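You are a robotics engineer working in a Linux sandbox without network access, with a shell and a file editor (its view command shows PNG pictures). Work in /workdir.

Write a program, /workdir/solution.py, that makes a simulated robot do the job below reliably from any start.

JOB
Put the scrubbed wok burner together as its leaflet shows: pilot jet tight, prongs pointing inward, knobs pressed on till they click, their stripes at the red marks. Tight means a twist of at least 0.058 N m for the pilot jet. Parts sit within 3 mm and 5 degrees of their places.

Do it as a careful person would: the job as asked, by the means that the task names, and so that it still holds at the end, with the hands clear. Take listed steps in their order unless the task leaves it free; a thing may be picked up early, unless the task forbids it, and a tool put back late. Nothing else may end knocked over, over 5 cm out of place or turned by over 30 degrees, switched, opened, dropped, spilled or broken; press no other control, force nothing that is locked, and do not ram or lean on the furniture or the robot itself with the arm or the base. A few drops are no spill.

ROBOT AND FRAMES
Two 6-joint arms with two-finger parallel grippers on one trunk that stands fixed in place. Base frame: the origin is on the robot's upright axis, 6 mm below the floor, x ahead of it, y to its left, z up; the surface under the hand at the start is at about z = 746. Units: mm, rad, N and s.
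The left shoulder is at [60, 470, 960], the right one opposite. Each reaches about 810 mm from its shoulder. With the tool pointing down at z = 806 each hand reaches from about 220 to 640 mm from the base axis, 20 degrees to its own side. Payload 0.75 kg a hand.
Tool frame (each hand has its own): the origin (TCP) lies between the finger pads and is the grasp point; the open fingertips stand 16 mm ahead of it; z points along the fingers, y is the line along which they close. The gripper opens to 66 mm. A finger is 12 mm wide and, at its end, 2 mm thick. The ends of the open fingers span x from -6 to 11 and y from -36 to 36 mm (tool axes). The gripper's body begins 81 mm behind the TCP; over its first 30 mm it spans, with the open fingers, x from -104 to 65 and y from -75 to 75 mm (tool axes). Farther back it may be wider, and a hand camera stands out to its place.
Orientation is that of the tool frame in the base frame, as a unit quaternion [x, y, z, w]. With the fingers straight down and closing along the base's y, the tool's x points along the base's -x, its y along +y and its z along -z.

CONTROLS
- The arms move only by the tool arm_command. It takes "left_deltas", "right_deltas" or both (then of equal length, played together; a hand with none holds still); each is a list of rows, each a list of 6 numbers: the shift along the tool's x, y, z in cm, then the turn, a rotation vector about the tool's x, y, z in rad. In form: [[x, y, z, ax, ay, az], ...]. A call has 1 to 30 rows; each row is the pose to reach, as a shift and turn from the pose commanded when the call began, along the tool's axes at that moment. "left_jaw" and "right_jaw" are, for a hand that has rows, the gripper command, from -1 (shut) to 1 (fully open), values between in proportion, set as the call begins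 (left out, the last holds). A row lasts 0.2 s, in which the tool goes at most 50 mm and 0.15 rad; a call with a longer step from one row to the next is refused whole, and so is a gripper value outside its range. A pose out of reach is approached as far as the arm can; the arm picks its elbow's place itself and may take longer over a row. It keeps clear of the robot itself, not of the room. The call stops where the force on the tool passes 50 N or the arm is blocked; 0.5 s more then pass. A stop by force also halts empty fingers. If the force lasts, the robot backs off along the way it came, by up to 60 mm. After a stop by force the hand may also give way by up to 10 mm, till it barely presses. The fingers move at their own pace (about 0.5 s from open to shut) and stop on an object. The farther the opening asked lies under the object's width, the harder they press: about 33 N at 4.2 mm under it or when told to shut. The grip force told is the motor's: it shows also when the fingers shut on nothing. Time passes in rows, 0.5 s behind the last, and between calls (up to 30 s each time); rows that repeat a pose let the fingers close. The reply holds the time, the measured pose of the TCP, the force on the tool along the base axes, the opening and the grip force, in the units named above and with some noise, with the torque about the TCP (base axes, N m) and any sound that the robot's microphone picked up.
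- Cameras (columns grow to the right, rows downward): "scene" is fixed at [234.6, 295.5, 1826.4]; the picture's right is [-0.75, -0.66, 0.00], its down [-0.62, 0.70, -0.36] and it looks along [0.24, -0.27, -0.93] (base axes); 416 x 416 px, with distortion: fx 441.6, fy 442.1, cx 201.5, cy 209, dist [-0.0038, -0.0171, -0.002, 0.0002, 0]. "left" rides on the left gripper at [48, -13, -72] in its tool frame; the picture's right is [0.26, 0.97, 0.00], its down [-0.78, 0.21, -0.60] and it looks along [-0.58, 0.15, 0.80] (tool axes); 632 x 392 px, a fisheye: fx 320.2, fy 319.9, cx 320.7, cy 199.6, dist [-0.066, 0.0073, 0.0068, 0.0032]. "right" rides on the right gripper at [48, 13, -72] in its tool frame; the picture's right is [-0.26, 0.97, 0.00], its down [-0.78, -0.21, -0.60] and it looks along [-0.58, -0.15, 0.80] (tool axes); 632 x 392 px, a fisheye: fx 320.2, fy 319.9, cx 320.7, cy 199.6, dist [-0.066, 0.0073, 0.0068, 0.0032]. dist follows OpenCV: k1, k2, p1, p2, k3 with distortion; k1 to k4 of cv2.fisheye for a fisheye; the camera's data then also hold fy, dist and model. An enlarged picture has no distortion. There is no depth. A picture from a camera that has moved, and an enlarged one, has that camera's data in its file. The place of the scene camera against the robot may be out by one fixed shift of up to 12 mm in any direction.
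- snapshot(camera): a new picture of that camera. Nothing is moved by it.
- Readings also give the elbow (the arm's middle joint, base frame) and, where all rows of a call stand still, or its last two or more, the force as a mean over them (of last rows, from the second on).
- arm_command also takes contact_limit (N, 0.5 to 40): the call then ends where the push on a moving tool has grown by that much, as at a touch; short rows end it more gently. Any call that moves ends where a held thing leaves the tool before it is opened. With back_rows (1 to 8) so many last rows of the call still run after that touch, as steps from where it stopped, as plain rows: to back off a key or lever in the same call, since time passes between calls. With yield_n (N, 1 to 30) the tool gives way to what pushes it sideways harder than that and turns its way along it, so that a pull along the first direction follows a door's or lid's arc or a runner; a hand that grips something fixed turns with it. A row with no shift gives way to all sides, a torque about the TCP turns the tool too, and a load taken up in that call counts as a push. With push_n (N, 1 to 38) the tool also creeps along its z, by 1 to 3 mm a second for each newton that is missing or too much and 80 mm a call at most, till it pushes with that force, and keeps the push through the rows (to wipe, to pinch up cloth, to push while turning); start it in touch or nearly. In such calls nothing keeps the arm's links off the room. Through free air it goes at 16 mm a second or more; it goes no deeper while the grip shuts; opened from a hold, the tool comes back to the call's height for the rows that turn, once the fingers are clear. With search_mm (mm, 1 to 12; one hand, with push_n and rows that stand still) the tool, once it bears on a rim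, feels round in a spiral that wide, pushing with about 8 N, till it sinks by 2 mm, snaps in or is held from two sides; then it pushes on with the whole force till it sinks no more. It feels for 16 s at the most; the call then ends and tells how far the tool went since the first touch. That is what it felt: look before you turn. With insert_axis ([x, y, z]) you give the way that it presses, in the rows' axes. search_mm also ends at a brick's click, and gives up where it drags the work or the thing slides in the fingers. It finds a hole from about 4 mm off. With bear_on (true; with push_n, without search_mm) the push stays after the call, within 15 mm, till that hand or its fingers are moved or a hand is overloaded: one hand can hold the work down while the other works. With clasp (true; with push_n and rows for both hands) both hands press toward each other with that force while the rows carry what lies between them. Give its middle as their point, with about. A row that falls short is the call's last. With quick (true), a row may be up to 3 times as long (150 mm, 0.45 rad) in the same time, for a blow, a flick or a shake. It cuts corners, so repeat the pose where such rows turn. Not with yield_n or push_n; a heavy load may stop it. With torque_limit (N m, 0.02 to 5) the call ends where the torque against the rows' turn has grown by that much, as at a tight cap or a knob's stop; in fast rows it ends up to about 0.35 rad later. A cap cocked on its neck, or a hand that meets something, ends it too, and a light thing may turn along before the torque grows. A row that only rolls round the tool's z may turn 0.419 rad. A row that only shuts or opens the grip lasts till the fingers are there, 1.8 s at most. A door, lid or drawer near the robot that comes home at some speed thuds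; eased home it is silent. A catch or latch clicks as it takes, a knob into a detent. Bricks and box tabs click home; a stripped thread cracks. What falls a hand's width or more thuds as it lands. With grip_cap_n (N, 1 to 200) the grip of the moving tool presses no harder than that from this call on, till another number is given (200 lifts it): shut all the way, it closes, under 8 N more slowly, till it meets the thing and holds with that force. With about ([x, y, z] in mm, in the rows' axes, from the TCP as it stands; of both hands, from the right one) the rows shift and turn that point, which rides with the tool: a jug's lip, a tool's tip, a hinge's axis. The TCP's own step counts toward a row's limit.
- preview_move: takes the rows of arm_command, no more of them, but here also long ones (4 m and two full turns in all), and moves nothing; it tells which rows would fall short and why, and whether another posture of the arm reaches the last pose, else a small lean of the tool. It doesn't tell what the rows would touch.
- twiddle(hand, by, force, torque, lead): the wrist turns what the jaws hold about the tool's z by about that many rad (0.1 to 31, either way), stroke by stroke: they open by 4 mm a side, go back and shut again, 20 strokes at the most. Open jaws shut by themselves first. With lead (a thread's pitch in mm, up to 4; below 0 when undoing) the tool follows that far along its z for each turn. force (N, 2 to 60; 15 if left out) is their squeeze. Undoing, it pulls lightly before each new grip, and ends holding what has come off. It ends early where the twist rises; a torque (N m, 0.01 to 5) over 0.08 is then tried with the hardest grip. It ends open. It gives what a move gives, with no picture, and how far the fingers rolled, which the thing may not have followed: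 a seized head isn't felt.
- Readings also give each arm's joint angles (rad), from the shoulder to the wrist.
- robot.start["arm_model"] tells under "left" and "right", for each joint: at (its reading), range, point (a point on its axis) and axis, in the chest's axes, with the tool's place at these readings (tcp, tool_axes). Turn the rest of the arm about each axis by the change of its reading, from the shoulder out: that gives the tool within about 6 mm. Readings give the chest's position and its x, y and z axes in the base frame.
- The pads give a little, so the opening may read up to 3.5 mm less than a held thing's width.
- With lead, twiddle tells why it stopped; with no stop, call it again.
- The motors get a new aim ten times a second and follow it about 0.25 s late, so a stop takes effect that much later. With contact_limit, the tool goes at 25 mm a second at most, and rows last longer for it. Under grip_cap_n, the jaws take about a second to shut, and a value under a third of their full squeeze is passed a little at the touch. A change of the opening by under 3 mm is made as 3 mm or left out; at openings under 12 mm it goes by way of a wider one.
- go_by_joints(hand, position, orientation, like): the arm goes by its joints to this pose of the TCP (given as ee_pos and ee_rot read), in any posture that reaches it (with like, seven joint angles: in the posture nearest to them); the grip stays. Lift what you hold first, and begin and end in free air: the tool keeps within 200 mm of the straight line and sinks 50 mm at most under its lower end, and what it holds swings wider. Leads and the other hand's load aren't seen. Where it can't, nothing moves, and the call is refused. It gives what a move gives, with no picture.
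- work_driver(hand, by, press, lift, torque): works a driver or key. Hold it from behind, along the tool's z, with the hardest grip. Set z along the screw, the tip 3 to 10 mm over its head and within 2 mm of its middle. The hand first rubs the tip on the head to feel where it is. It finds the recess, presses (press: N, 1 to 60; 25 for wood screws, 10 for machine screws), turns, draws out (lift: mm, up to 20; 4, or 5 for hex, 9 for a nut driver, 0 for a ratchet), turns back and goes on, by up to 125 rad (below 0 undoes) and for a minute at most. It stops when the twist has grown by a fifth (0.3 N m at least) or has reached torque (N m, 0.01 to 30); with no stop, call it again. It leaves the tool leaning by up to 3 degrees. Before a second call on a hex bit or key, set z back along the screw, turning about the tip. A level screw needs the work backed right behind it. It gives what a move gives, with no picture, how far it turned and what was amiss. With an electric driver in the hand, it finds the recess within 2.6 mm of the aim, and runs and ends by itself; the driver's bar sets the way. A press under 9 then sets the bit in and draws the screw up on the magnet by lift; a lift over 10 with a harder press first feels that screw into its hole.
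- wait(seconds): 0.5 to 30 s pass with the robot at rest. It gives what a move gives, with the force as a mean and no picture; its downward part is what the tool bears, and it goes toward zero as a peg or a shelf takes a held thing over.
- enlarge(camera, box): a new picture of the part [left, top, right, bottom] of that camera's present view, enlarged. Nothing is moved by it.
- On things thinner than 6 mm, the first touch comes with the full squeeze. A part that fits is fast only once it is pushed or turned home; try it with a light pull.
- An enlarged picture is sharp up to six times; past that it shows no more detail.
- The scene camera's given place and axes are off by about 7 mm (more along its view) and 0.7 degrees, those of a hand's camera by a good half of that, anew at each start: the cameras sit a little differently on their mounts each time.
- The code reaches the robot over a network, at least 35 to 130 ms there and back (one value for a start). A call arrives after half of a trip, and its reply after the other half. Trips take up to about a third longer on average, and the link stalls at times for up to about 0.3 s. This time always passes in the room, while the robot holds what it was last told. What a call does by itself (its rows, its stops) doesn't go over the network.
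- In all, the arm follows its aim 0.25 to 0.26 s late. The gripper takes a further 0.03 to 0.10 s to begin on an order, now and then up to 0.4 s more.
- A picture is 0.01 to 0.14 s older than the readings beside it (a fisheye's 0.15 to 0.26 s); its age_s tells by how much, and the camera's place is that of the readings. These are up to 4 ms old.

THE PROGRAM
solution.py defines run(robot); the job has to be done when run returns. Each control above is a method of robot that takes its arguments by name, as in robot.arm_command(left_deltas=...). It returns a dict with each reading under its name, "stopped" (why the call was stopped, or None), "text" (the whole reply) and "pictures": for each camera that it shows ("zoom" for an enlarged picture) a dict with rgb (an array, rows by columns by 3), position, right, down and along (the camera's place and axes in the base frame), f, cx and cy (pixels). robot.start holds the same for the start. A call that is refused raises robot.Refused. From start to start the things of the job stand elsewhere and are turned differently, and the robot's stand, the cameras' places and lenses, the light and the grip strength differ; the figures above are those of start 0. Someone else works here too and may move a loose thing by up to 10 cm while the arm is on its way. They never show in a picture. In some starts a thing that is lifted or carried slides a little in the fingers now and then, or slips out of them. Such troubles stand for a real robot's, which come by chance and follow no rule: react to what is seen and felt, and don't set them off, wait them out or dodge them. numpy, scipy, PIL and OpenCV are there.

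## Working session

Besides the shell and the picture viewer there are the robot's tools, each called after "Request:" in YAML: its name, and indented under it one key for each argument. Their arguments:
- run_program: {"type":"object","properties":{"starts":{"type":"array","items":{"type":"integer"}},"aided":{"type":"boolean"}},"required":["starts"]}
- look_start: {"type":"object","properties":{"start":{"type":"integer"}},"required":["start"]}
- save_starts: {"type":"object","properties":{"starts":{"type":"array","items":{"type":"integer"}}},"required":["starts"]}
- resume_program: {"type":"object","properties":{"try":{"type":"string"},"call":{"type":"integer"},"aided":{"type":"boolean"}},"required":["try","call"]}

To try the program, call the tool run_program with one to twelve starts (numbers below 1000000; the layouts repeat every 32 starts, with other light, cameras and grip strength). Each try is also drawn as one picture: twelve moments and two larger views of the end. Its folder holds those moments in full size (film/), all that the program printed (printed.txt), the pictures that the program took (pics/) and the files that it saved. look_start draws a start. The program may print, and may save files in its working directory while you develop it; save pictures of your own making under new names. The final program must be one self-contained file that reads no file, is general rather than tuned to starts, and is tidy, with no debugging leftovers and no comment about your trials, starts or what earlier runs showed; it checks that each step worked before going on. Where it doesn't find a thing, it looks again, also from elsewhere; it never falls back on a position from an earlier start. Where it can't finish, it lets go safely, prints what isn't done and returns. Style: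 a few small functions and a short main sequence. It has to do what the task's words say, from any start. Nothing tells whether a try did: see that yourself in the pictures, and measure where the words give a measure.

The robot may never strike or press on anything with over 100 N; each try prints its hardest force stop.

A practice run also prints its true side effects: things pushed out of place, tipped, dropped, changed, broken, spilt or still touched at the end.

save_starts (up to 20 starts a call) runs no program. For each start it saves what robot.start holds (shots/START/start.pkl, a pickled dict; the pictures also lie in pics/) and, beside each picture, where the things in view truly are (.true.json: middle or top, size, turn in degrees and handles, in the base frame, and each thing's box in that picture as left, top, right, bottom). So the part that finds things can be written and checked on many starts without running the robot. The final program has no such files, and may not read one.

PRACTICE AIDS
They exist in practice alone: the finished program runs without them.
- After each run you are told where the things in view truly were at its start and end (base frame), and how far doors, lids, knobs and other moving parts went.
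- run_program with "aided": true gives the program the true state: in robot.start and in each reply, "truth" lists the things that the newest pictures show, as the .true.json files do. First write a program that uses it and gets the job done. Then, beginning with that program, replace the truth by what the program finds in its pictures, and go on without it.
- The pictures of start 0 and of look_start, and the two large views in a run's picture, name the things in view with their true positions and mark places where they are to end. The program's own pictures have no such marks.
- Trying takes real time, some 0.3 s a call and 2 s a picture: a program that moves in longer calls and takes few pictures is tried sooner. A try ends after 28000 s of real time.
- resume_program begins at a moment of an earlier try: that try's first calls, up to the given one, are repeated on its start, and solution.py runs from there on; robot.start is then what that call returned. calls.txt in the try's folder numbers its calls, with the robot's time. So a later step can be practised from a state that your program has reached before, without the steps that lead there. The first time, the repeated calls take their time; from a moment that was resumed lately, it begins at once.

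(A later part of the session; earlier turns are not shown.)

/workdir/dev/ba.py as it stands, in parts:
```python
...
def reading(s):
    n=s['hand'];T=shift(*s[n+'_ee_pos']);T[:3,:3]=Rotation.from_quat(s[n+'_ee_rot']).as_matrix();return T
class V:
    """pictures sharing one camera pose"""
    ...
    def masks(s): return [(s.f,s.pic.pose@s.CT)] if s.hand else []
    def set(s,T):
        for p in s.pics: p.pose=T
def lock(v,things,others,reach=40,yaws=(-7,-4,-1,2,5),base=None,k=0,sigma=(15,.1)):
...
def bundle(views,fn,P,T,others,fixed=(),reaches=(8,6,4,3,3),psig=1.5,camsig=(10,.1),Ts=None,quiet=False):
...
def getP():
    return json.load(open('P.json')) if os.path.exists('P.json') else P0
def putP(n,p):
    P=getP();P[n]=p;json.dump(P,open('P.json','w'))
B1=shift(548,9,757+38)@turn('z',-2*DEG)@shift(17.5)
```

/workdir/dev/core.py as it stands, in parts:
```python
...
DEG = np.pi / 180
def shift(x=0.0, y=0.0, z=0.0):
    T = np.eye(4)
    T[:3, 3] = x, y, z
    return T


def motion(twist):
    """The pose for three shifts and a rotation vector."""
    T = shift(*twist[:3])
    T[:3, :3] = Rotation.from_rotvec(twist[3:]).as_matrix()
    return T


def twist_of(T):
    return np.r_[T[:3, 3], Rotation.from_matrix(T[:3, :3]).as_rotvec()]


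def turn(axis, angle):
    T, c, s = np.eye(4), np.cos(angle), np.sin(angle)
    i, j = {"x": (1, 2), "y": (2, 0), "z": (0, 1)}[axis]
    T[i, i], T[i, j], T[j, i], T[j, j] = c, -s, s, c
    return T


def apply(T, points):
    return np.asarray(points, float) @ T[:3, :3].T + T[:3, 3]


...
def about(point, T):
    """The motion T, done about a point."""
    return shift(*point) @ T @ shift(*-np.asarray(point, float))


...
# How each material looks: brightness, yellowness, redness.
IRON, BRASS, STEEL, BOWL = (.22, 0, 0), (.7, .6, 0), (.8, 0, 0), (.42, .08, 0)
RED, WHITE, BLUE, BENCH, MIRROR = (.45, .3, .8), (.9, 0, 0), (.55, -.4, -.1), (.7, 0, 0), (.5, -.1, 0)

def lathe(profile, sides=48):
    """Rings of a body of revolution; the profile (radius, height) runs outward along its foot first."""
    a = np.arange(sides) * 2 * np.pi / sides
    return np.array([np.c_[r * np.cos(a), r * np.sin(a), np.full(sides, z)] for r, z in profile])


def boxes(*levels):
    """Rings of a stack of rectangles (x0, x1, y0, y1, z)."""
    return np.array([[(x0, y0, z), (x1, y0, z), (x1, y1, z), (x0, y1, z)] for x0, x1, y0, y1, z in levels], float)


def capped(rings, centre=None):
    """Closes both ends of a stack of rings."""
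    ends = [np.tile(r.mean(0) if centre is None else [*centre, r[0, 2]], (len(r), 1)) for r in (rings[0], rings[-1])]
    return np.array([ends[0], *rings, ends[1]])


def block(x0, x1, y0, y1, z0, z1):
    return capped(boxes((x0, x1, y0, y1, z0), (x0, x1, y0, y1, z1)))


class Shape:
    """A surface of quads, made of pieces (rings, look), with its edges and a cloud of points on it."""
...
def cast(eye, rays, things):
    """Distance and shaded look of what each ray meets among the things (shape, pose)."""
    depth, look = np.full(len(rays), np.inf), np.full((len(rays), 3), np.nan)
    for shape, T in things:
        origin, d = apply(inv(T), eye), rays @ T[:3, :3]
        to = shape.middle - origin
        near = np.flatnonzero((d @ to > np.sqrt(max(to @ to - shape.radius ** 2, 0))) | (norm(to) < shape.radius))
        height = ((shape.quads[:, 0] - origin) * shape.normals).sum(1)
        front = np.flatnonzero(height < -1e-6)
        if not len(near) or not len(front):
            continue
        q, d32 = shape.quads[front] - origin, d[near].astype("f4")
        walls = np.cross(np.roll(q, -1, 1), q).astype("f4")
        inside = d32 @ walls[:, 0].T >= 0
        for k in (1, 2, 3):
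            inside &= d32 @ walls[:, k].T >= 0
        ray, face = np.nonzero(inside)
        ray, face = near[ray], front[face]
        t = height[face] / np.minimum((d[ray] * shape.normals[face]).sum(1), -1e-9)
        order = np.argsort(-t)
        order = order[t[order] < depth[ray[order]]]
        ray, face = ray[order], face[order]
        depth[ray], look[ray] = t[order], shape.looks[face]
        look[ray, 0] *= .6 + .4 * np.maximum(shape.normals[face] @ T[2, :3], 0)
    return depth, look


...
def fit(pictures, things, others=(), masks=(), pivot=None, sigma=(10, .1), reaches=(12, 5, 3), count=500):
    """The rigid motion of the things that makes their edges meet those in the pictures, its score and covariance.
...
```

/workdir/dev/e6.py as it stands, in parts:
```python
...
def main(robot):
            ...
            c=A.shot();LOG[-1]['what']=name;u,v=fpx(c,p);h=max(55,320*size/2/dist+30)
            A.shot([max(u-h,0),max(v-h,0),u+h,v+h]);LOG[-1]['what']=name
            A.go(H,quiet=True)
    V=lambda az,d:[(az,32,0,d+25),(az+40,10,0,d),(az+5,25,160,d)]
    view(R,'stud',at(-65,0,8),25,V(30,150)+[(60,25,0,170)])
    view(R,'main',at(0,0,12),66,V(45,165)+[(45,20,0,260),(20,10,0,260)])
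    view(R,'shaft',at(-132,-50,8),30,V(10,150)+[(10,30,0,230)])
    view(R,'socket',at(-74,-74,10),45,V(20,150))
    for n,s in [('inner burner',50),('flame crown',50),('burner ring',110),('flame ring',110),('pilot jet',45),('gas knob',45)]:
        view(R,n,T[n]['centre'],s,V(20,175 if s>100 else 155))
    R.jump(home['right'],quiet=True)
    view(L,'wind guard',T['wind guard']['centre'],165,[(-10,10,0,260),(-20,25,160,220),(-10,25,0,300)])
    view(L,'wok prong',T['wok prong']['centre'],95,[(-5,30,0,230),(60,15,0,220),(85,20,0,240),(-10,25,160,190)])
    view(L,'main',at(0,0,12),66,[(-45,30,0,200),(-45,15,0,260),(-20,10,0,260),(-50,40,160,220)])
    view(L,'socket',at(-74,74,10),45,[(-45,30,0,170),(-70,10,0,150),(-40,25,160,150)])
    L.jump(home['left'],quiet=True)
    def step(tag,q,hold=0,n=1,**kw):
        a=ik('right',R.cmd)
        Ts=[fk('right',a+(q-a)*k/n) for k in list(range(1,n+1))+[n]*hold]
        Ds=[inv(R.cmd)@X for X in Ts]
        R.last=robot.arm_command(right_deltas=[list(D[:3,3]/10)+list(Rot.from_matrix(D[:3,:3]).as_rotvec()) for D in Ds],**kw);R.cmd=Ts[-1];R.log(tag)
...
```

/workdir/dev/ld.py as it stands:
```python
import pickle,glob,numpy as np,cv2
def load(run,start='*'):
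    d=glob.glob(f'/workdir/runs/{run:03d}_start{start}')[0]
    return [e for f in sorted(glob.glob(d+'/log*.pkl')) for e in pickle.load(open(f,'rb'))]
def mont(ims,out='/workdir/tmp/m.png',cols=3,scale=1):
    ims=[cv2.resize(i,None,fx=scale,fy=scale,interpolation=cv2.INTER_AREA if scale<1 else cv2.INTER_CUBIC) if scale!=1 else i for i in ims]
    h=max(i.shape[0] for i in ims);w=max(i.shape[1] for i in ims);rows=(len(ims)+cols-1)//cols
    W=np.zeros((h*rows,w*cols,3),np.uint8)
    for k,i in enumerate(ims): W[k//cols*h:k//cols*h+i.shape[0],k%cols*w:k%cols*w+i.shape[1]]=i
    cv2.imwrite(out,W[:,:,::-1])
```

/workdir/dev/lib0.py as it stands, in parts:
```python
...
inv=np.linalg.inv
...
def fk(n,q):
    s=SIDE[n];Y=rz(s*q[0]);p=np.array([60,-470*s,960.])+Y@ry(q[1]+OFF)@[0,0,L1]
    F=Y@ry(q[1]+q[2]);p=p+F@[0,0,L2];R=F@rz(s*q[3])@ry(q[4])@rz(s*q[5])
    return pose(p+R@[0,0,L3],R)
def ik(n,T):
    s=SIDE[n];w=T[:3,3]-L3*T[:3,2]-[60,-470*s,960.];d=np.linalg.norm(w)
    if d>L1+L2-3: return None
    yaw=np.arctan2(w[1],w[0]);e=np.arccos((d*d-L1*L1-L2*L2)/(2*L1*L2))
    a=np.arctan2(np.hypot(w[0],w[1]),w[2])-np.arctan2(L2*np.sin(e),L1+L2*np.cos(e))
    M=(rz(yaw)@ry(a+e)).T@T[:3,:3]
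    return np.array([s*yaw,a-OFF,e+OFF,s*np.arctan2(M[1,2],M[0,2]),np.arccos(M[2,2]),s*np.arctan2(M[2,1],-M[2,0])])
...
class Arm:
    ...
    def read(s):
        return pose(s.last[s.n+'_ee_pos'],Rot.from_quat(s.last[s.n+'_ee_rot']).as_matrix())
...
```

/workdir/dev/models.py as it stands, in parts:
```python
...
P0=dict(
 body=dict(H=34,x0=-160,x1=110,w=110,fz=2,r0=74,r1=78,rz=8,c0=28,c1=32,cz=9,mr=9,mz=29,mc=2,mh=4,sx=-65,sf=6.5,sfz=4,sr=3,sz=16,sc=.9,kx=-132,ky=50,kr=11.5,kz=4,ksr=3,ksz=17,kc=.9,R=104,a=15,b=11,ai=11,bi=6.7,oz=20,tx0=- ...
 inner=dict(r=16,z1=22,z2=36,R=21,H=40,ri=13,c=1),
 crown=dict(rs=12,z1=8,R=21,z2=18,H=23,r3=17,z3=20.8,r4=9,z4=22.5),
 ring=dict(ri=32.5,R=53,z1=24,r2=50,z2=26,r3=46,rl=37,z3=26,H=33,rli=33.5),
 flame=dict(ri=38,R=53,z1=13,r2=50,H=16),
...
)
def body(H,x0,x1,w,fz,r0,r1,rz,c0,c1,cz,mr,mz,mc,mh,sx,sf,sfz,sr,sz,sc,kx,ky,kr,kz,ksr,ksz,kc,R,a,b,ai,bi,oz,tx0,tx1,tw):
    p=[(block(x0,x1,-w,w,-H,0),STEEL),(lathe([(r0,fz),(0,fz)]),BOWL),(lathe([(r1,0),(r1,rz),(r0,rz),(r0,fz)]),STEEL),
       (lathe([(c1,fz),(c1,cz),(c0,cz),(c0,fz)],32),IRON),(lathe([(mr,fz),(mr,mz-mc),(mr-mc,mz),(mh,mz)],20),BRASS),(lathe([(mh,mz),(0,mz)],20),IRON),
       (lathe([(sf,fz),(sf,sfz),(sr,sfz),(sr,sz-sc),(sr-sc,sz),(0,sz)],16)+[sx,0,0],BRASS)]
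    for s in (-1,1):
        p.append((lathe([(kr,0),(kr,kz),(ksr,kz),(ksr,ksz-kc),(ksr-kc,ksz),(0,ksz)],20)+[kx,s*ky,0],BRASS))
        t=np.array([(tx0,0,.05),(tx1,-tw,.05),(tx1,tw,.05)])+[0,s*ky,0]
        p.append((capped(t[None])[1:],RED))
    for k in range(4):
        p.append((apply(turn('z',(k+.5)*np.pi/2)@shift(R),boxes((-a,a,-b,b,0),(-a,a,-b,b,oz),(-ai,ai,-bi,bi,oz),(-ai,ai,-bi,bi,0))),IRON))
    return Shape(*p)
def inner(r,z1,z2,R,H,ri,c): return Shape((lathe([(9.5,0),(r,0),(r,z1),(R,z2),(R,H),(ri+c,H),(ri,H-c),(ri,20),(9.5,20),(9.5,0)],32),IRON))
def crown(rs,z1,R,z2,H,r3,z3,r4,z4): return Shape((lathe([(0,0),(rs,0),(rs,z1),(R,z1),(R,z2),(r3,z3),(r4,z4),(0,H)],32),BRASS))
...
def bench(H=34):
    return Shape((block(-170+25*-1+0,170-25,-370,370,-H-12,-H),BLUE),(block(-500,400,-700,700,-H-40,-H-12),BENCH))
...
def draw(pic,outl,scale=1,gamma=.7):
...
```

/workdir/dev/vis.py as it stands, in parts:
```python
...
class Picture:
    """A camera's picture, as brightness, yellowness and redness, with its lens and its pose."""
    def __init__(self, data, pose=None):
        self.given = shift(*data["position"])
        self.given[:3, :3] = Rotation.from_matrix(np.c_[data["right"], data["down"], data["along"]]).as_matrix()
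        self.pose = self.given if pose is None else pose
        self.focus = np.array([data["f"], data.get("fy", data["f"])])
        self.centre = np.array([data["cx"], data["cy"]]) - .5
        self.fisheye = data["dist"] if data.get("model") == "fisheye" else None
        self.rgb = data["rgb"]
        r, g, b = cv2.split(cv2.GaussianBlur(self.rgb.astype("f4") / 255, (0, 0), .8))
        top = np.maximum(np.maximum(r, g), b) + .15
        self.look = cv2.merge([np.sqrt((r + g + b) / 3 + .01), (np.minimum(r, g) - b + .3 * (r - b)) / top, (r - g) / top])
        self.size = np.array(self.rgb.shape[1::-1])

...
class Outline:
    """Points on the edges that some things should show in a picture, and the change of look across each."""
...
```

View /workdir/tmp/m.png

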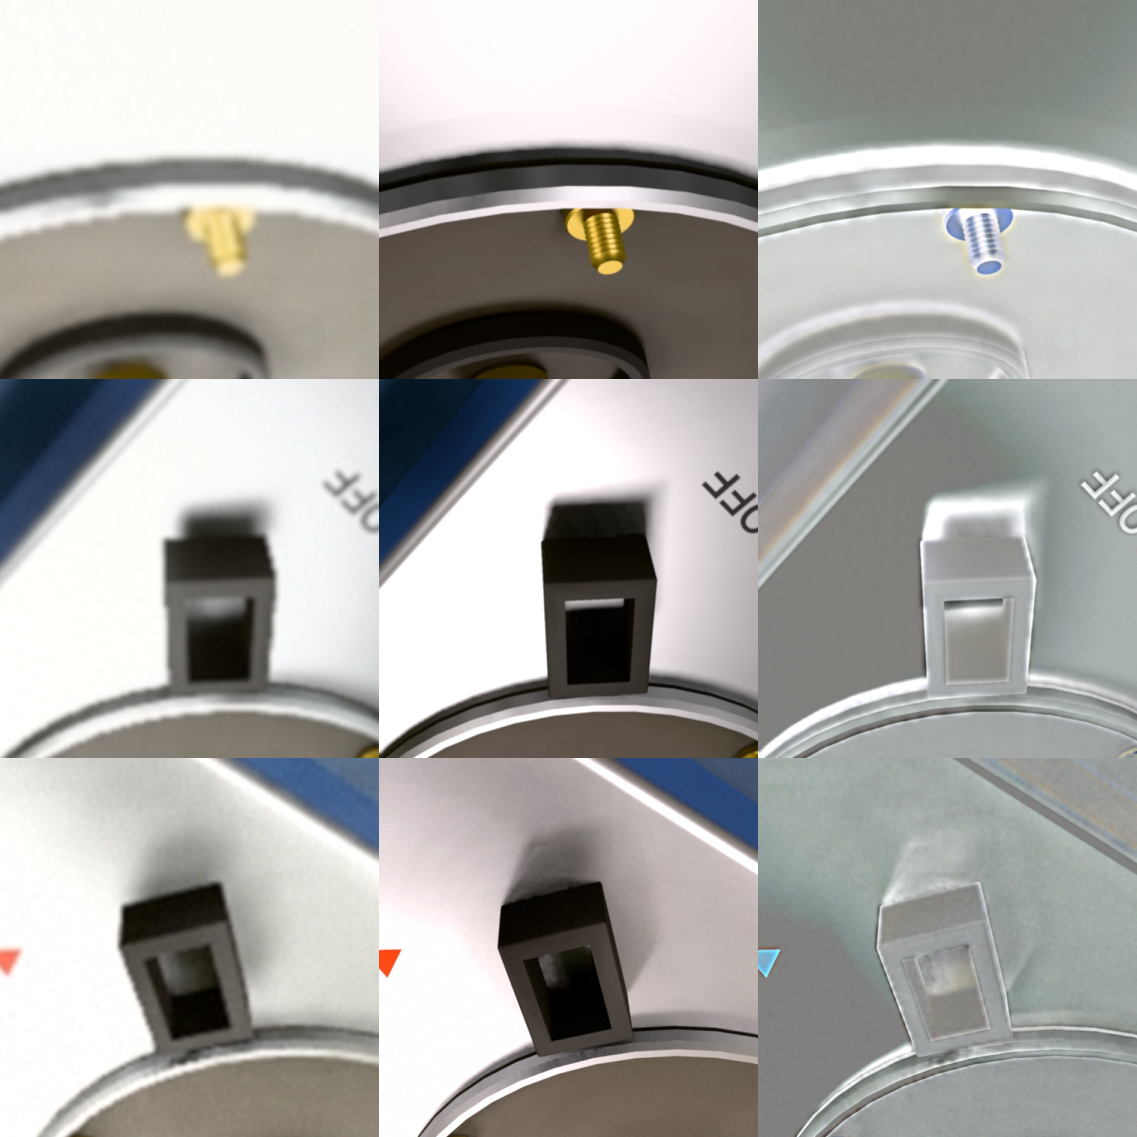

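```bash
cd /workdir/dev; python3 - <<'E'
s=open('vis.py').read()
a=s.index('        r, g, b = cv2.split');b=s.index('        self.size')
s=s[:a]+'''        r, g, b = cv2.split(cv2.GaussianBlur(self.rgb.astype("f4") / 255, (0, 0), .8))
        gain = 1 / (cv2.GaussianBlur((r + g + b) / 3, (0, 0), 8) + .3)
        self.look = cv2.merge([.2 * (r + g + b), np.minimum(r, g) - b + .3 * (r - b), r - g]) * gain[..., None]
'''+s[b:]
open('vis.py','w').write(s)
s=open('models.py').read()
a=s.index('def body');b=s.index('def inner')
s=s[:a]+'''def body(fz,r0,r1,r2,rz1,rz,c0,c1,c2,cz1,cz,mr,mz,mz1,mr2,mh,sx,sf,sfz,sr,sz,sz1,sr2,kx,ky,kr,kz,ksr,ksz,ksz1,ksr2,R,a,b,ai,bi,oz,tx0,tx1,tw,deck=0):
    p=[(lathe([(r0,fz),(0,fz)]),BOWL),(lathe([(r1,-3),(r1,rz1),(r2,rz),(r0,rz),(r0,fz)]),STEEL),
       (lathe([(c1,fz),(c1,cz1),(c2,cz),(c0,cz),(c0,fz)],32),IRON),(lathe([(mr,fz),(mr,mz1),(mr2,mz),(mh,mz)],24),BRASS),(lathe([(mh,mz),(0,mz)],24),IRON),
       (lathe([(sf,fz),(sf,sfz),(sr,sfz),(sr,sz1),(sr2,sz),(0,sz)],16)+[sx,0,0],BRASS)]
    if deck: p.append((block(-158,107.5,-108,108,-38,0),STEEL))
    for s in (-1,1):
        p.append((lathe([(kr,-3),(kr,kz),(ksr,kz),(ksr,ksz1),(ksr2,ksz),(0,ksz)],24)+[kx,s*ky,0],BRASS))
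        t=np.array([(tx0,0,.05),(tx1,-tw,.05),(tx1,tw,.05)])+[0,s*ky,0]
        p.append((capped(t[None])[1:],RED))
    for k in range(4):
        p.append((apply(turn('z',(k+.5)*np.pi/2)@shift(R),boxes((-a,a,-b,b,-3),(-a,a,-b,b,oz),(-ai,ai,-bi,bi,oz),(-ai,ai,-bi,bi,-3))),IRON))
    return Shape(*p)
DECK=Shape((block(-158,107.5,-108,108,-38,0),STEEL))
'''+s[b:]
open('models.py','w').write(s)
E
cat geo.py vis.py > core.py
cat > t2.py <<'E'
from ba import *
S=[l for l in load(12) if l['tag']=='shot'];be=[(bench(38),B1)];bd=be+[(DECK,B1)]
P=dict(fz=.3,r0=73,r1=77,r2=75,rz1=6,rz=8,c0=27,c1=31,c2=29,cz1=6,cz=8,mr=9,mz=22,mz1=20,mr2=7,mh=4,sx=-63.5,sf=6.2,sfz=2,sr=3,sz=14,sz1=12,sr2=2,kx=-130,ky=50,kr=11,kz=4,ksr=3,ksz=17,ksz1=15.5,ksr2=2,R=100.5,a=14.5,b=10.5,ai=10.5,bi=6.5,oz=18,tx0=-110,tx1=-103,tw=4.2)
hv=[V(S[i],S[i+1]) for i in range(len(S)) if S[i]['what'] in('stud','main','shaft','socket') and S[i]['pic'].get('model')=='fisheye']
sc=V(*[e for e in S if e['what']=='scene'][1:6]);print(lock(sc,[(body(**P,deck=1),B1)],be,reach=12))
for it in range(2):
    s=np.array([lock(v,[(body(**P,deck=1),B1)],be) for v in hv]);print(s)
    good=[v for v,x in zip(hv,s) if x>.45]
    P=bundle(good+[sc],body,P,B1,bd,fixed=['ky'],psig=.7,reaches=(8,6,5,4,4,3,3))
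putP('body',P)
sh=body(**P)
mont([draw(v.pics[1],[Outline(v.pics[1],[(sh,B1)],bd,v.masks())]) for v in good[::2]+good[1:2]][:9],cols=3,scale=.85)
pickle.dump([(v.e['hand'],reading(v.e),v.pic.given,v.pic.pose) for v in good]+[sc.pic.pose],open('hv12.pkl','wb'))
E
time python3 t2.py
```

```text
0.8187890653809389
[0.58 0.59 0.59 0.62 0.52 0.56 0.75 0.57 0.58 0.54 0.6  0.65 0.55 0.59 0.62]
scores [0.66 0.62 0.53 0.56 0.69 0.68 0.77 0.73 0.72 0.8  0.56 0.58 0.72 0.65 0.64 0.77]
fz=1.40(0.08) r0=72.98(0.06) r1=76.98(0.07) r2=75.16(0.07) rz1=5.66(0.08) rz=6.95(0.07) c0=26.55(0.04) c1=31.07(0.03) c2=29.38(0.07) cz1=6.88(0.08) cz=3.45(0.10) mr=8.69(0.04) mz=18.09(0.09) mz1=16.79(0.36) mr2=8.22(0.08) mh=3.78(0.05) sx=-63.90(0.07) sf=5.99(0.03) sfz=2.71(0.09) sr=2.98(0.04) sz=12.20(0.11) sz1=10.44(0.15) sr2=2.04(0.07) kx=-130.85(0.11) kr=10.91(0.03) kz=3.15(0.08) ksr=2.87(0.03) ksz=14.33(0.12) ksz1=13.22(0.13) ksr2=2.07(0.07) R=100.98(0.08) a=14.60(0.03) b=10.54(0.02) ai=10.69(0.04) bi=6.61(0.03) oz=15.77(0.08) tx0=-110.08(0.17) tx1=-102.90(0.10) tw=4.29(0.09)
[0.69 0.72 0.7  0.69 0.61 0.67 0.75 0.61 0.65 0.64 0.69 0.72 0.63 0.65 0.69]
scores [0.68 0.62 0.56 0.59 0.68 0.69 0.74 0.74 0.74 0.8  0.59 0.6  0.73 0.65 0.63 0.78]
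fz=1.36(0.08) r0=72.97(0.06) r1=76.97(0.07) r2=75.15(0.07) rz1=5.64(0.08) rz=6.92(0.07) c0=28.15(0.13) c1=31.06(0.03) c2=30.02(0.70) cz1=6.84(0.08) cz=0.87(0.70) mr=8.65(0.04) mz=17.45(0.10) mz1=15.53(0.53) mr2=9.24(0.06) mh=3.70(0.07) sx=-63.92(0.07) sf=6.00(0.03) sfz=2.71(0.09) sr=2.98(0.04) sz=12.20(0.11) sz1=10.44(0.15) sr2=2.04(0.07) kx=-130.82(0.12) kr=10.90(0.03) kz=3.14(0.08) ksr=2.87(0.03) ksz=14.28(0.12) ksz1=13.19(0.14) ksr2=2.10(0.07) R=100.97(0.08) a=14.60(0.03) b=10.54(0.02) ai=10.68(0.04) bi=6.60(0.03) oz=15.75(0.08) tx0=-110.09(0.17) tx1=-102.89(0.10) tw=4.30(0.09)
real	1m20.837s
user	2m17.740s
sys	0m6.979s
```

View /workdir/tmp/m.png

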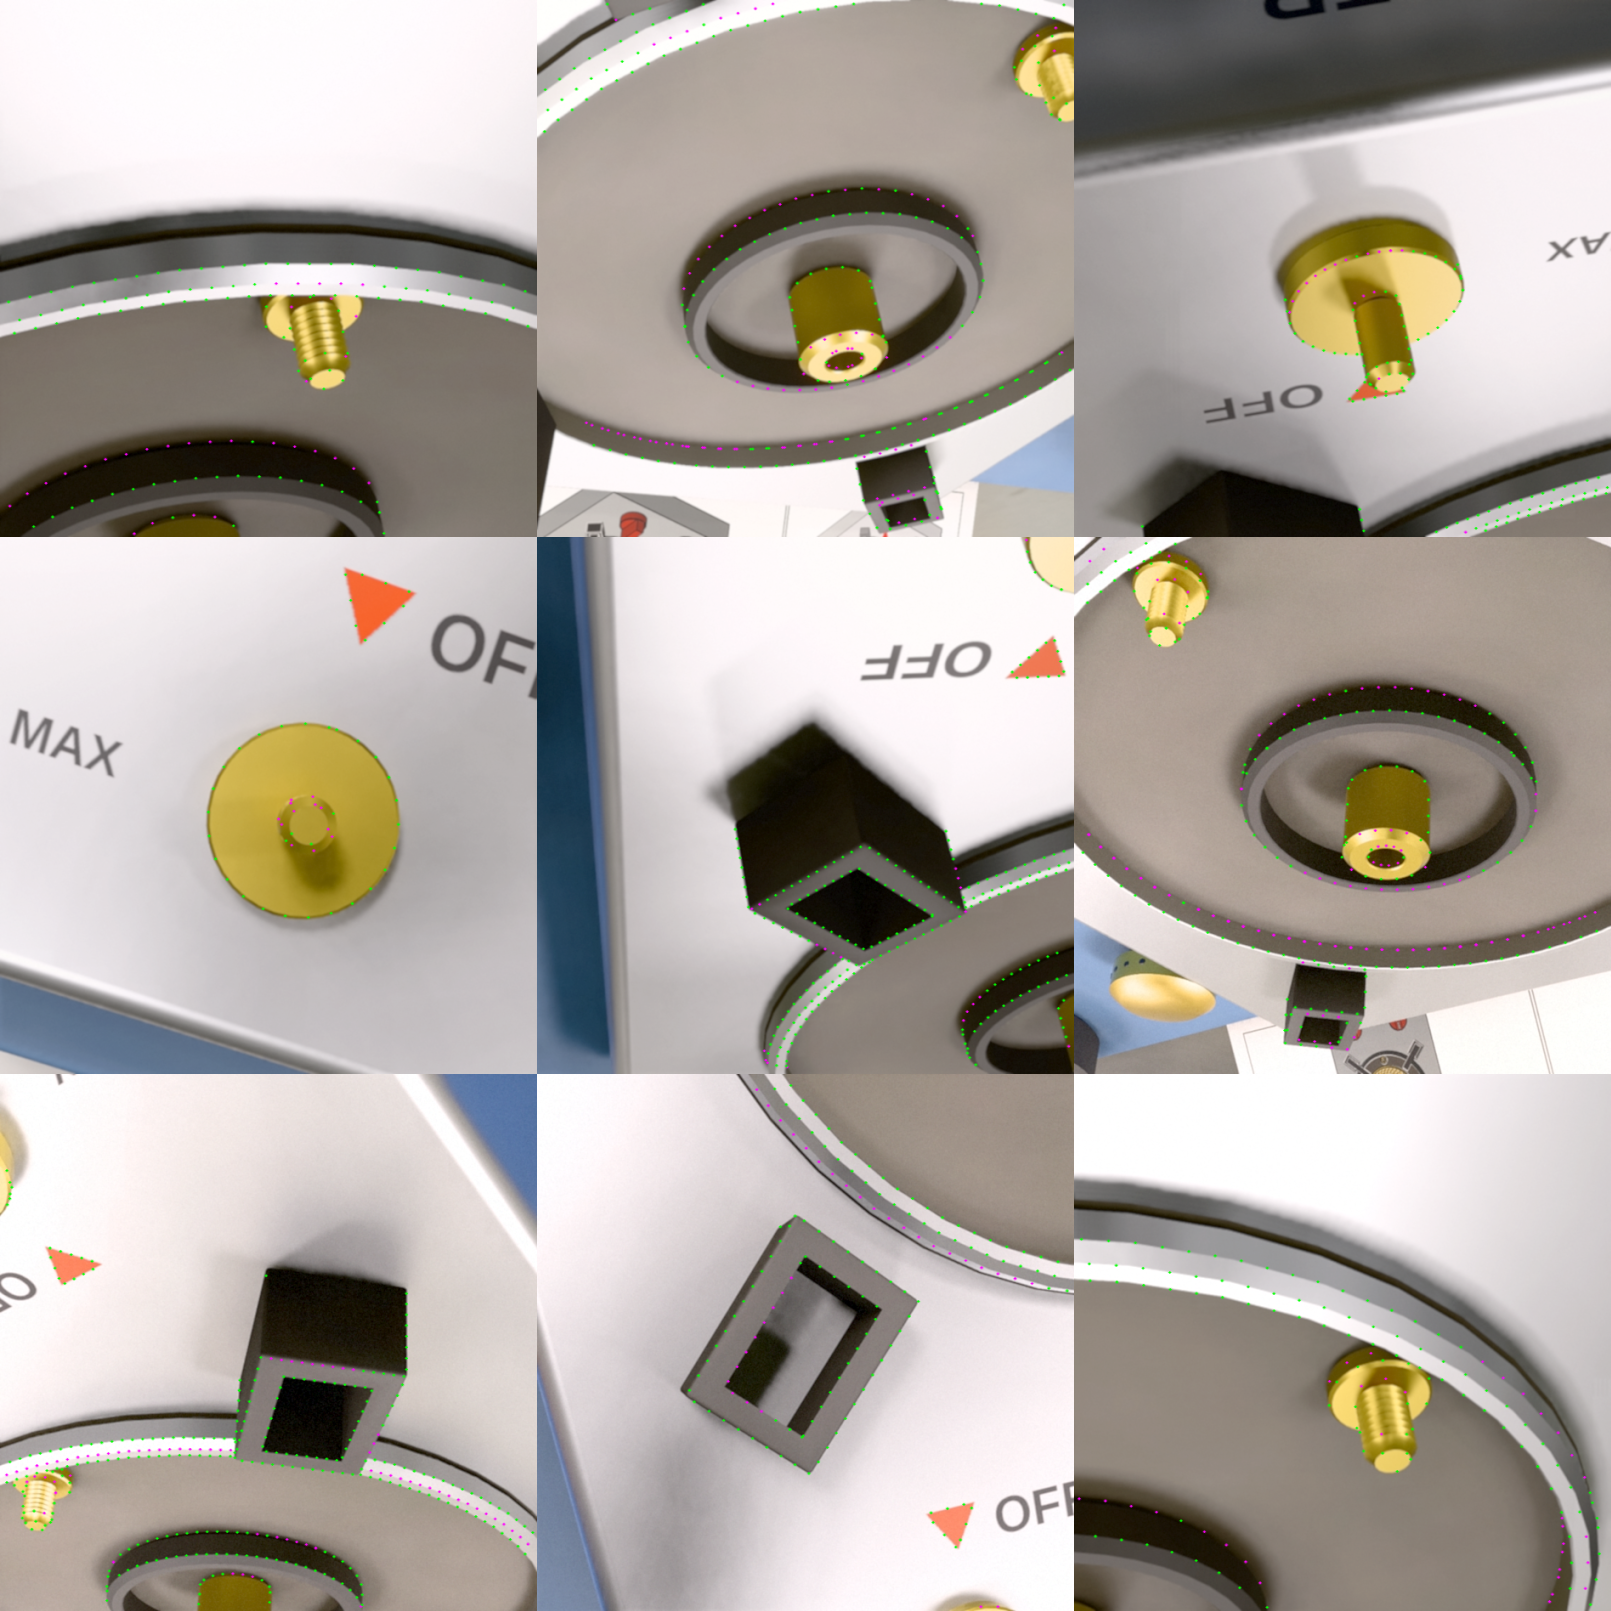

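```bash
cd /workdir/dev; export OMP_NUM_THREADS=1; python3 - <<'E'
s=open('geo.py').read()
s=s.replace("look[ray, 0] *= .6 + .4 * np.maximum(shape.normals[face] @ T[2, :3], 0)","look[ray, 0] *= .35 + .65 * np.clip(1.4 * shape.normals[face] @ T[2, :3], 0, 1)")
s=s.replace("IRON, BRASS, STEEL, BOWL = (.22, 0, 0), (.7, .6, 0), (.8, 0, 0), (.42, .08, 0)","IRON, BRASS, STEEL, BOWL = (.25, 0, 0), (.6, .7, .1), (.7, 0, 0), (.36, .08, .03)")
s=s.replace("(.45, .3, .8), (.9, 0, 0), (.55, -.4, -.1), (.7, 0, 0), (.5, -.1, 0)","(.4, .3, .7), (.8, 0, 0), (.42, -.4, -.15), (.6, 0, 0), (.4, -.2, -.07)")
open('geo.py','w').write(s)
s=open('vis.py').read()
s=s.replace("< .035)","< .06)")
open('vis.py','w').write(s)
s=open('t2.py').read()
a=s.index('P=dict');b=s.index('hv=')
s=s[:a]+"P=getP()['body'];P.update(c0=27,c2=29.5,cz=8.3,mr=8.7,mz=19.5,mz1=17.5,mr2=7,mh=3.7)\n"+s[b:]
s=s.replace("range(2):","range(1):").replace("(8,6,5,4,4,3,3)","(4,3,3,3,2,2)")
open('t2.py','w').write(s)
E
cat geo.py vis.py > core.py; time python3 t2.py
cat > t5.py <<'E'
from ba import *
import lib0,sys
from scipy.optimize import least_squares
S=[l for l in load(12) if l['tag']=='shot'];be=[(bench(42),B1)]
hv=pickle.load(open('hv12.pkl','rb'));scene=hv.pop();cal={}
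def pred(hand,T,G,x):
    return about(B1[:3,3],motion(x[12:18]))@lib0.fk(hand,lib0.ik(hand,T)+x[:6])@motion(x[6:12])@inv(T)@G
for hand in ('left','right'):
    D=[h for h in hv if h[0]==hand]
    def res(x):
        d=np.array([twist_of(shift(0,0,-150)@inv(pred(hand,T,G,x))@C@shift(0,0,150)) for _,T,G,C in D])/[.5,.5,.5,.004,.004,.004]
        return np.r_[d.ravel(),x[:6]/.04,x[6:9]/3,x[9:12]/.01,x[12:15]/5,x[15:18]/[.003,.003,.01]]
    s=least_squares(res,np.zeros(18),loss='soft_l1');r=s.fun[:6*len(D)].reshape(-1,6);cal[hand]=s.x
    print(hand,'rms mm',r[:,:3].std(0)*.5,'deg',r[:,3:].std(0)*.004/DEG,'dq',s.x[:6]/DEG,'tool',s.x[6:9],s.x[9:12]/DEG,'W',s.x[12:15],s.x[15:]/DEG)
pickle.dump((cal,scene),open('cal12.pkl','wb'))
E
python3 t5.py
```

```text
0.8478022088355817
[0.72 0.74 0.72 0.73 0.64 0.71 0.75 0.65 0.68 0.7  0.75 0.75 0.67 0.68 0.7 ]
scores [0.64 0.68 0.6  0.61 0.71 0.67 0.73 0.76 0.74 0.83 0.62 0.61 0.7  0.71 0.63 0.78]
fz=0.96(0.08) r0=72.94(0.06) r1=76.17(0.07) r2=72.96(0.06) rz1=4.87(0.08) rz=6.91(0.07) c0=26.96(0.04) c1=30.87(0.04) c2=30.81(0.05) cz1=7.21(0.53) cz=7.89(0.08) mr=8.62(0.04) mz=17.78(0.09) mz1=16.91(0.68) mr2=8.89(0.07) mh=3.76(0.06) sx=-63.94(0.06) sf=6.03(0.03) sfz=2.71(0.09) sr=2.98(0.04) sz=12.19(0.12) sz1=10.51(0.13) sr2=2.05(0.07) kx=-130.87(0.11) kr=10.89(0.02) kz=3.19(0.08) ksr=2.87(0.03) ksz=14.34(0.12) ksz1=13.19(0.12) ksr2=2.08(0.08) R=100.97(0.08) a=14.61(0.03) b=10.53(0.02) ai=10.66(0.04) bi=6.61(0.03) oz=15.83(0.08) tx0=-110.11(0.17) tx1=-102.93(0.09) tw=4.31(0.09)
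left rms mm [0.09 0.11 0.15] deg [0.14 0.05 0.03] dq [ 1.25 -0.18  0.31 -2.93 -1.91 -3.96] tool [-3.78  2.5   0.69] [0.3  0.81 0.13] W [-2.04  0.73 -8.07] [-0.   -0.1   0.05]
right rms mm [0.15 0.16 0.35] deg [0.17 0.07 0.08] dq [ 0.09  0.23 -0.34 -0.54  0.53  3.34] tool [-3.25 -4.12  6.38] [-0.4  -0.03  0.12] W [ 0.31  1.05 -6.4 ] [ 0.1  -0.07 -0.08]
real	0m35.076s
user	0m31.352s
sys	0m3.558s
```

View /workdir/tmp/m.png

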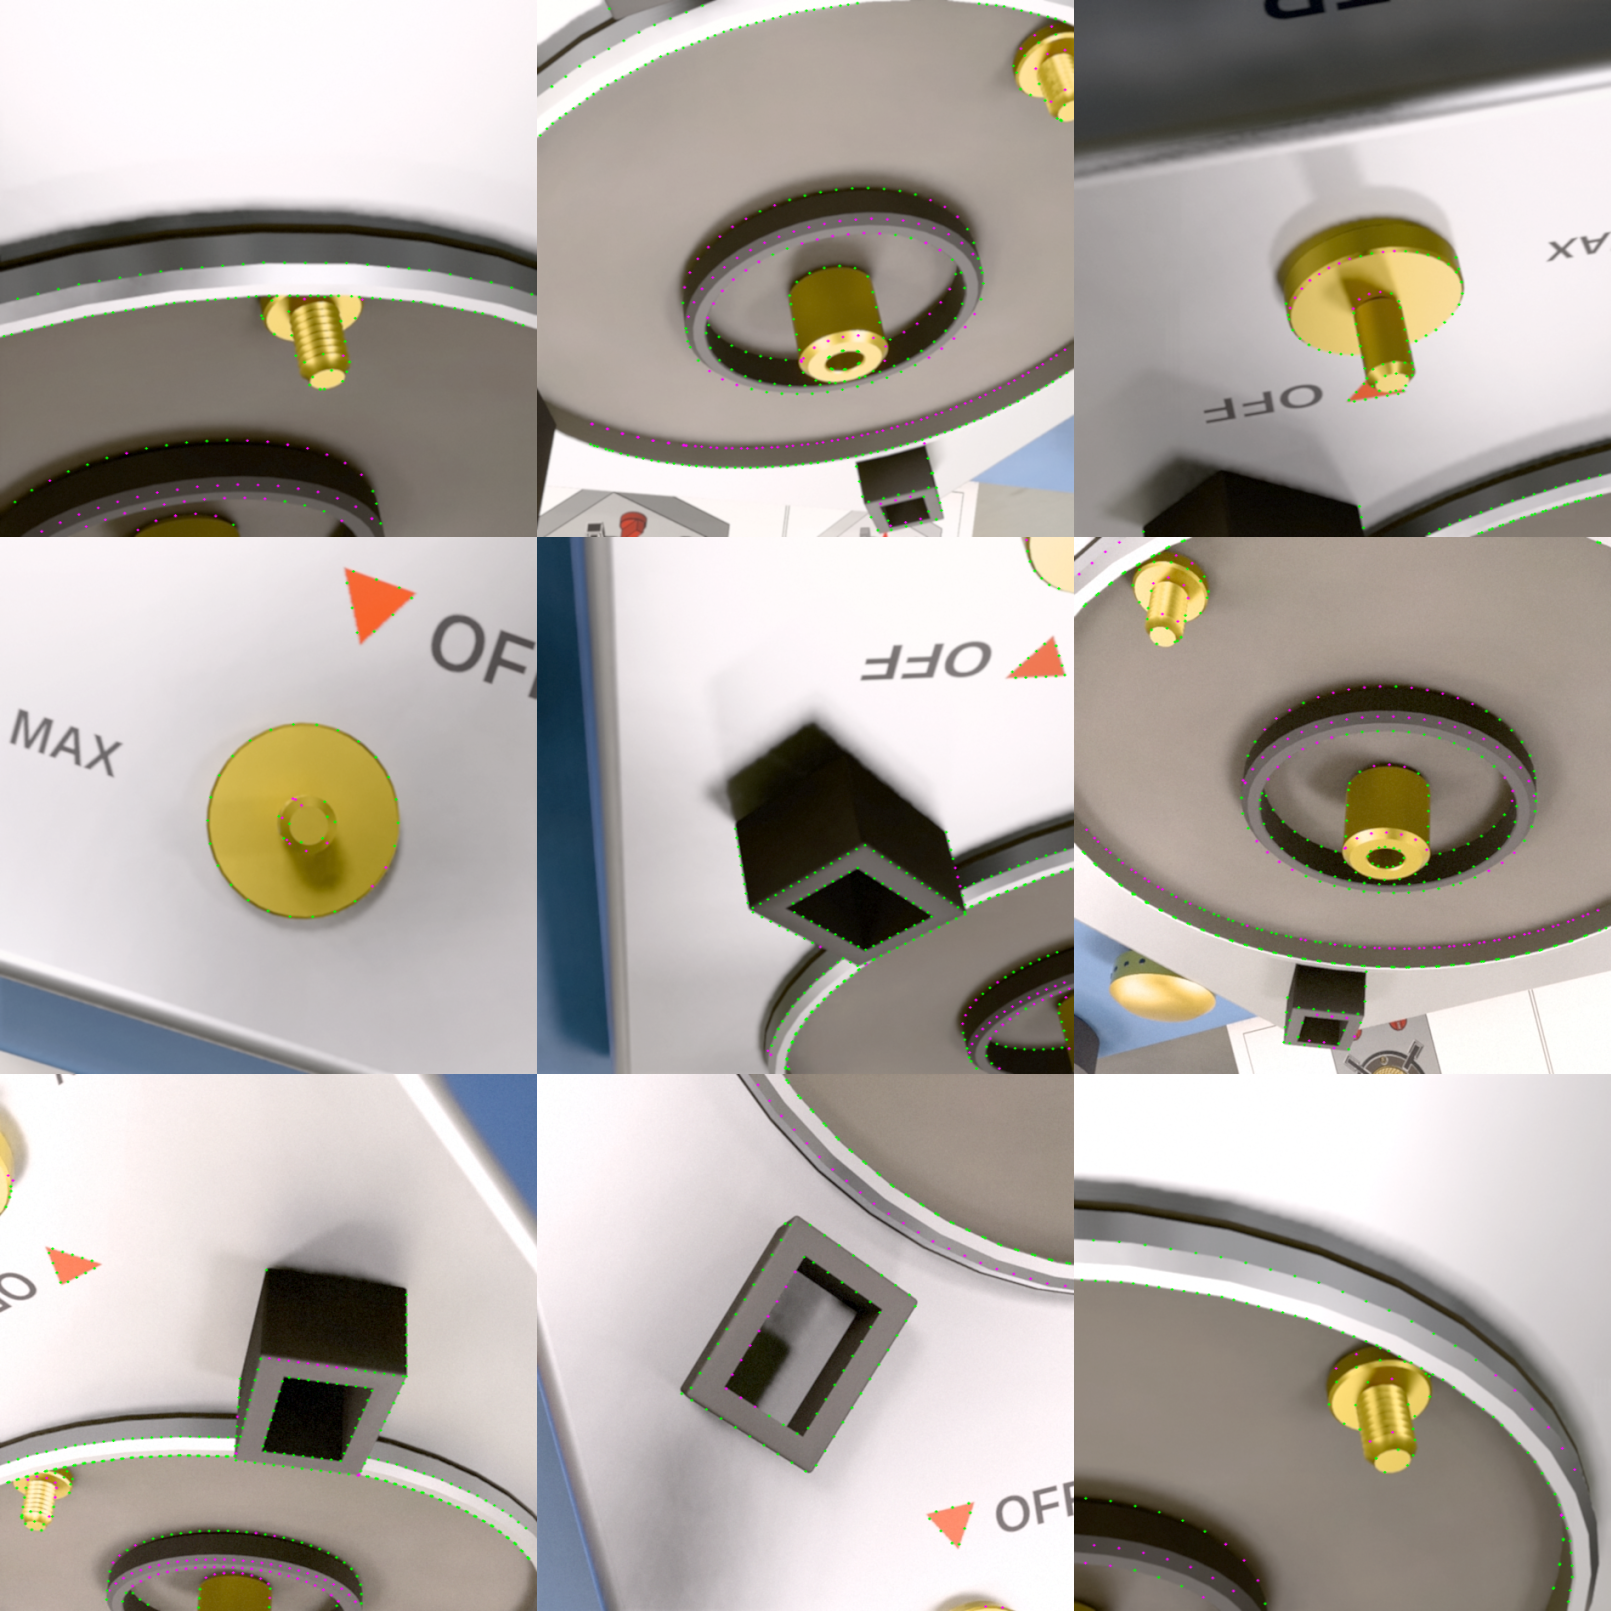

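```bash
cd /workdir/dev; export OMP_NUM_THREADS=1; sed -i 's/757+38/757+45/' ba.py; sed -i 's/-108,108,-38,0/-108,108,-45,0/g' models.py; python3 - <<'E'
s=open('t2.py').read()
a=s.index('P=getP');b=s.index('hv=')
s=s[:a]+"P=dict(fz=1,r0=73,r1=77,r2=75.5,rz1=5.5,rz=7,c0=27,c1=31,c2=29.5,cz1=6.5,cz=8,mr=8.7,mz=18,mz1=16.5,mr2=7.2,mh=3.8,sx=-64,sf=6,sfz=2.8,sr=3,sz=12.3,sz1=10.6,sr2=2,kx=-131,ky=50,kr=11,kz=3.2,ksr=2.9,ksz=14.4,ksz1=13.3,ksr2=2.1,R=101,a=14.6,b=10.6,ai=10.6,bi=6.6,oz=16,tx0=-110.2,tx1=-103,tw=4.3)\n"+s[b:]
s=s.replace("psig=.7","psig=.01").replace("bench(38)","bench(45)").replace("putP('body',P)","").replace("hv=[V","putP('body',P)\nhv=[V")
open('t2.py','w').write(s)
E
python3 t2.py | head -3; python3 t5.py
cat > t6.py <<'E'
from ba import *
import lib0,sys
S=[l for l in load(12) if l['tag']=='shot'];be=[(bench(45),B1)]
cal,scene=pickle.load(open('cal12.pkl','rb'))
def pred(e):
    h=e['hand'];x=cal[h];T=reading(e)
    return about(B1[:3,3],motion(x[12:18]))@lib0.fk(h,lib0.ik(h,T)+x[:6])@motion(x[6:12])@inv(T)@Picture(e['pic']).given
items=dict(inner=('inner burner',shift(506,-155,757),['R']),crown=('flame crown',shift(651,-164,757),['R','H','rs']),ring=('burner ring',shift(656,-299,757),['R']),flame=('flame ring',shift(512,-280,757),['R']),
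 guard=('wind guard',shift(586,264,757),['R']),prong=('wok prong',shift(443,191,757)@turn('z',-2*DEG)@shift(-17.5),['H']),
 knob=('gas knob',shift(342,-279,745)@turn('z',(120+90)*DEG),['R']),jet=('pilot jet',None,['H']))
ims=[]
for k in sys.argv[1:]:
    name,T,fixed=items[k];fn=globals()[k];P=getP()[k] if set(getP()[k])==set(P0[k]) and not os.environ.get('FRESH') else P0[k]
    vs=[V(S[i+1]) for i in range(len(S)) if S[i]['what']==name and S[i]['pic'].get('model')=='fisheye']
    for v in vs: v.set(pred(v.e))
    sc=V([e for e in S if e['what']==name and e['cam']=='scene'][0]);sc.set(scene);sh=fn(**P)
    if T is None:
        c=[shift(394,-170,764)@turn('z',y*DEG)@turn('y',90*DEG)@turn('z',r*DEG)@shift(z=-20) for y in range(0,360,20) for r in (0,30)]
        r=[fit([v.pic for v in vs],[(sh,T)],sigma=(4,.2),reaches=(50,30,15,8),count=100) for T in c];i=np.argmax([x[1] for x in r]);T=r[i][0]@c[i]
    M,s,_=fit([v.pic for v in vs+[sc]],[(sh,T)],be,sigma=(3,3,3,.01,.01,.1) if k!='jet' else (3,.2),reaches=(30,20,12,8));print(k,'moved',(M@T)[:3,3]-T[:3,3],s);T=M@T
    P=bundle(vs+[sc],fn,P,T,[],fixed=fixed,psig=1.,reaches=[float(x) for x in os.environ.get('RE','14,10,8,6,4,3,2,2').split(',')],camsig=(1,.005))
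    putP(k,P);sh=fn(**P)
    ims+=[draw(v.pic,[Outline(v.pic,[(sh,T)],[],v.masks())]) for v in vs]
mont(ims,cols=4 if len(ims)>6 else 3,scale=.75 if len(ims)>6 else 1)
E
python3 t6.py inner crown ring flame guard
```

```text
0.7999552471791027
[0.72 0.75 0.74 0.74 0.64 0.73 0.73 0.61 0.66 0.69 0.75 0.76 0.66 0.68 0.69]
scores [0.68 0.62 0.6  0.59 0.7  0.64 0.74 0.77 0.76 0.79 0.63 0.64 0.74 0.65 0.59 0.78]
left rms mm [0.07 0.04 0.14] deg [0.1  0.04 0.02] dq [ 1.27 -0.2   0.29 -2.94 -1.86 -3.9 ] tool [-3.71  2.48  0.6 ] [0.26 0.75 0.13] W [-2.01  0.94 -1.42] [ 0.02 -0.06  0.02]
right rms mm [0.19 0.16 0.34] deg [0.14 0.08 0.09] dq [ 0.08  0.24 -0.43 -0.54  0.62  3.3 ] tool [-3.07 -4.16  5.85] [-0.42 -0.06  0.12] W [ 0.11  1.07 -0.05] [ 0.04 -0.03 -0.11]
inner moved [-0.12  0.59  0.88] 0.5845728262660081
scores [0.93 0.82 0.9 ]
r=15.93(0.04) z1=19.74(0.29) z2=34.15(0.17) H=39.72(0.11) ri=11.84(0.03) c=0.97(0.05)
crown moved [ 0.12 -0.32  1.86] 0.5886693311440505
scores [0.86 0.96 0.91]
z1=7.36(0.45) z2=18.45(0.44) r3=16.47(0.44) z3=22.17(0.50) r4=9.00(1.00) z4=22.50(1.00)
ring moved [-0.25 -0.74  1.21] 0.459260489898872
scores [0.67 0.84 0.93 0.9 ]
ri=32.06(0.05) z1=21.87(0.09) r2=53.07(0.04) z2=21.93(0.09) r3=46.00(1.00) rl=36.50(0.06) z3=24.58(0.14) H=31.05(0.09) rli=32.02(0.03)
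flame moved [-0.1   0.3   0.51] 0.486576003720383
scores [0.83 0.88 0.9 ]
ri=36.83(0.02) z1=11.28(0.11) r2=50.61(0.10) H=14.40(0.10)
guard moved [ 1.74 -0.56 -2.41] 0.6623309143928212
scores [0.77 0.86 0.73 0.8 ]
ri=77.69(0.03) H=43.51(0.08)
```

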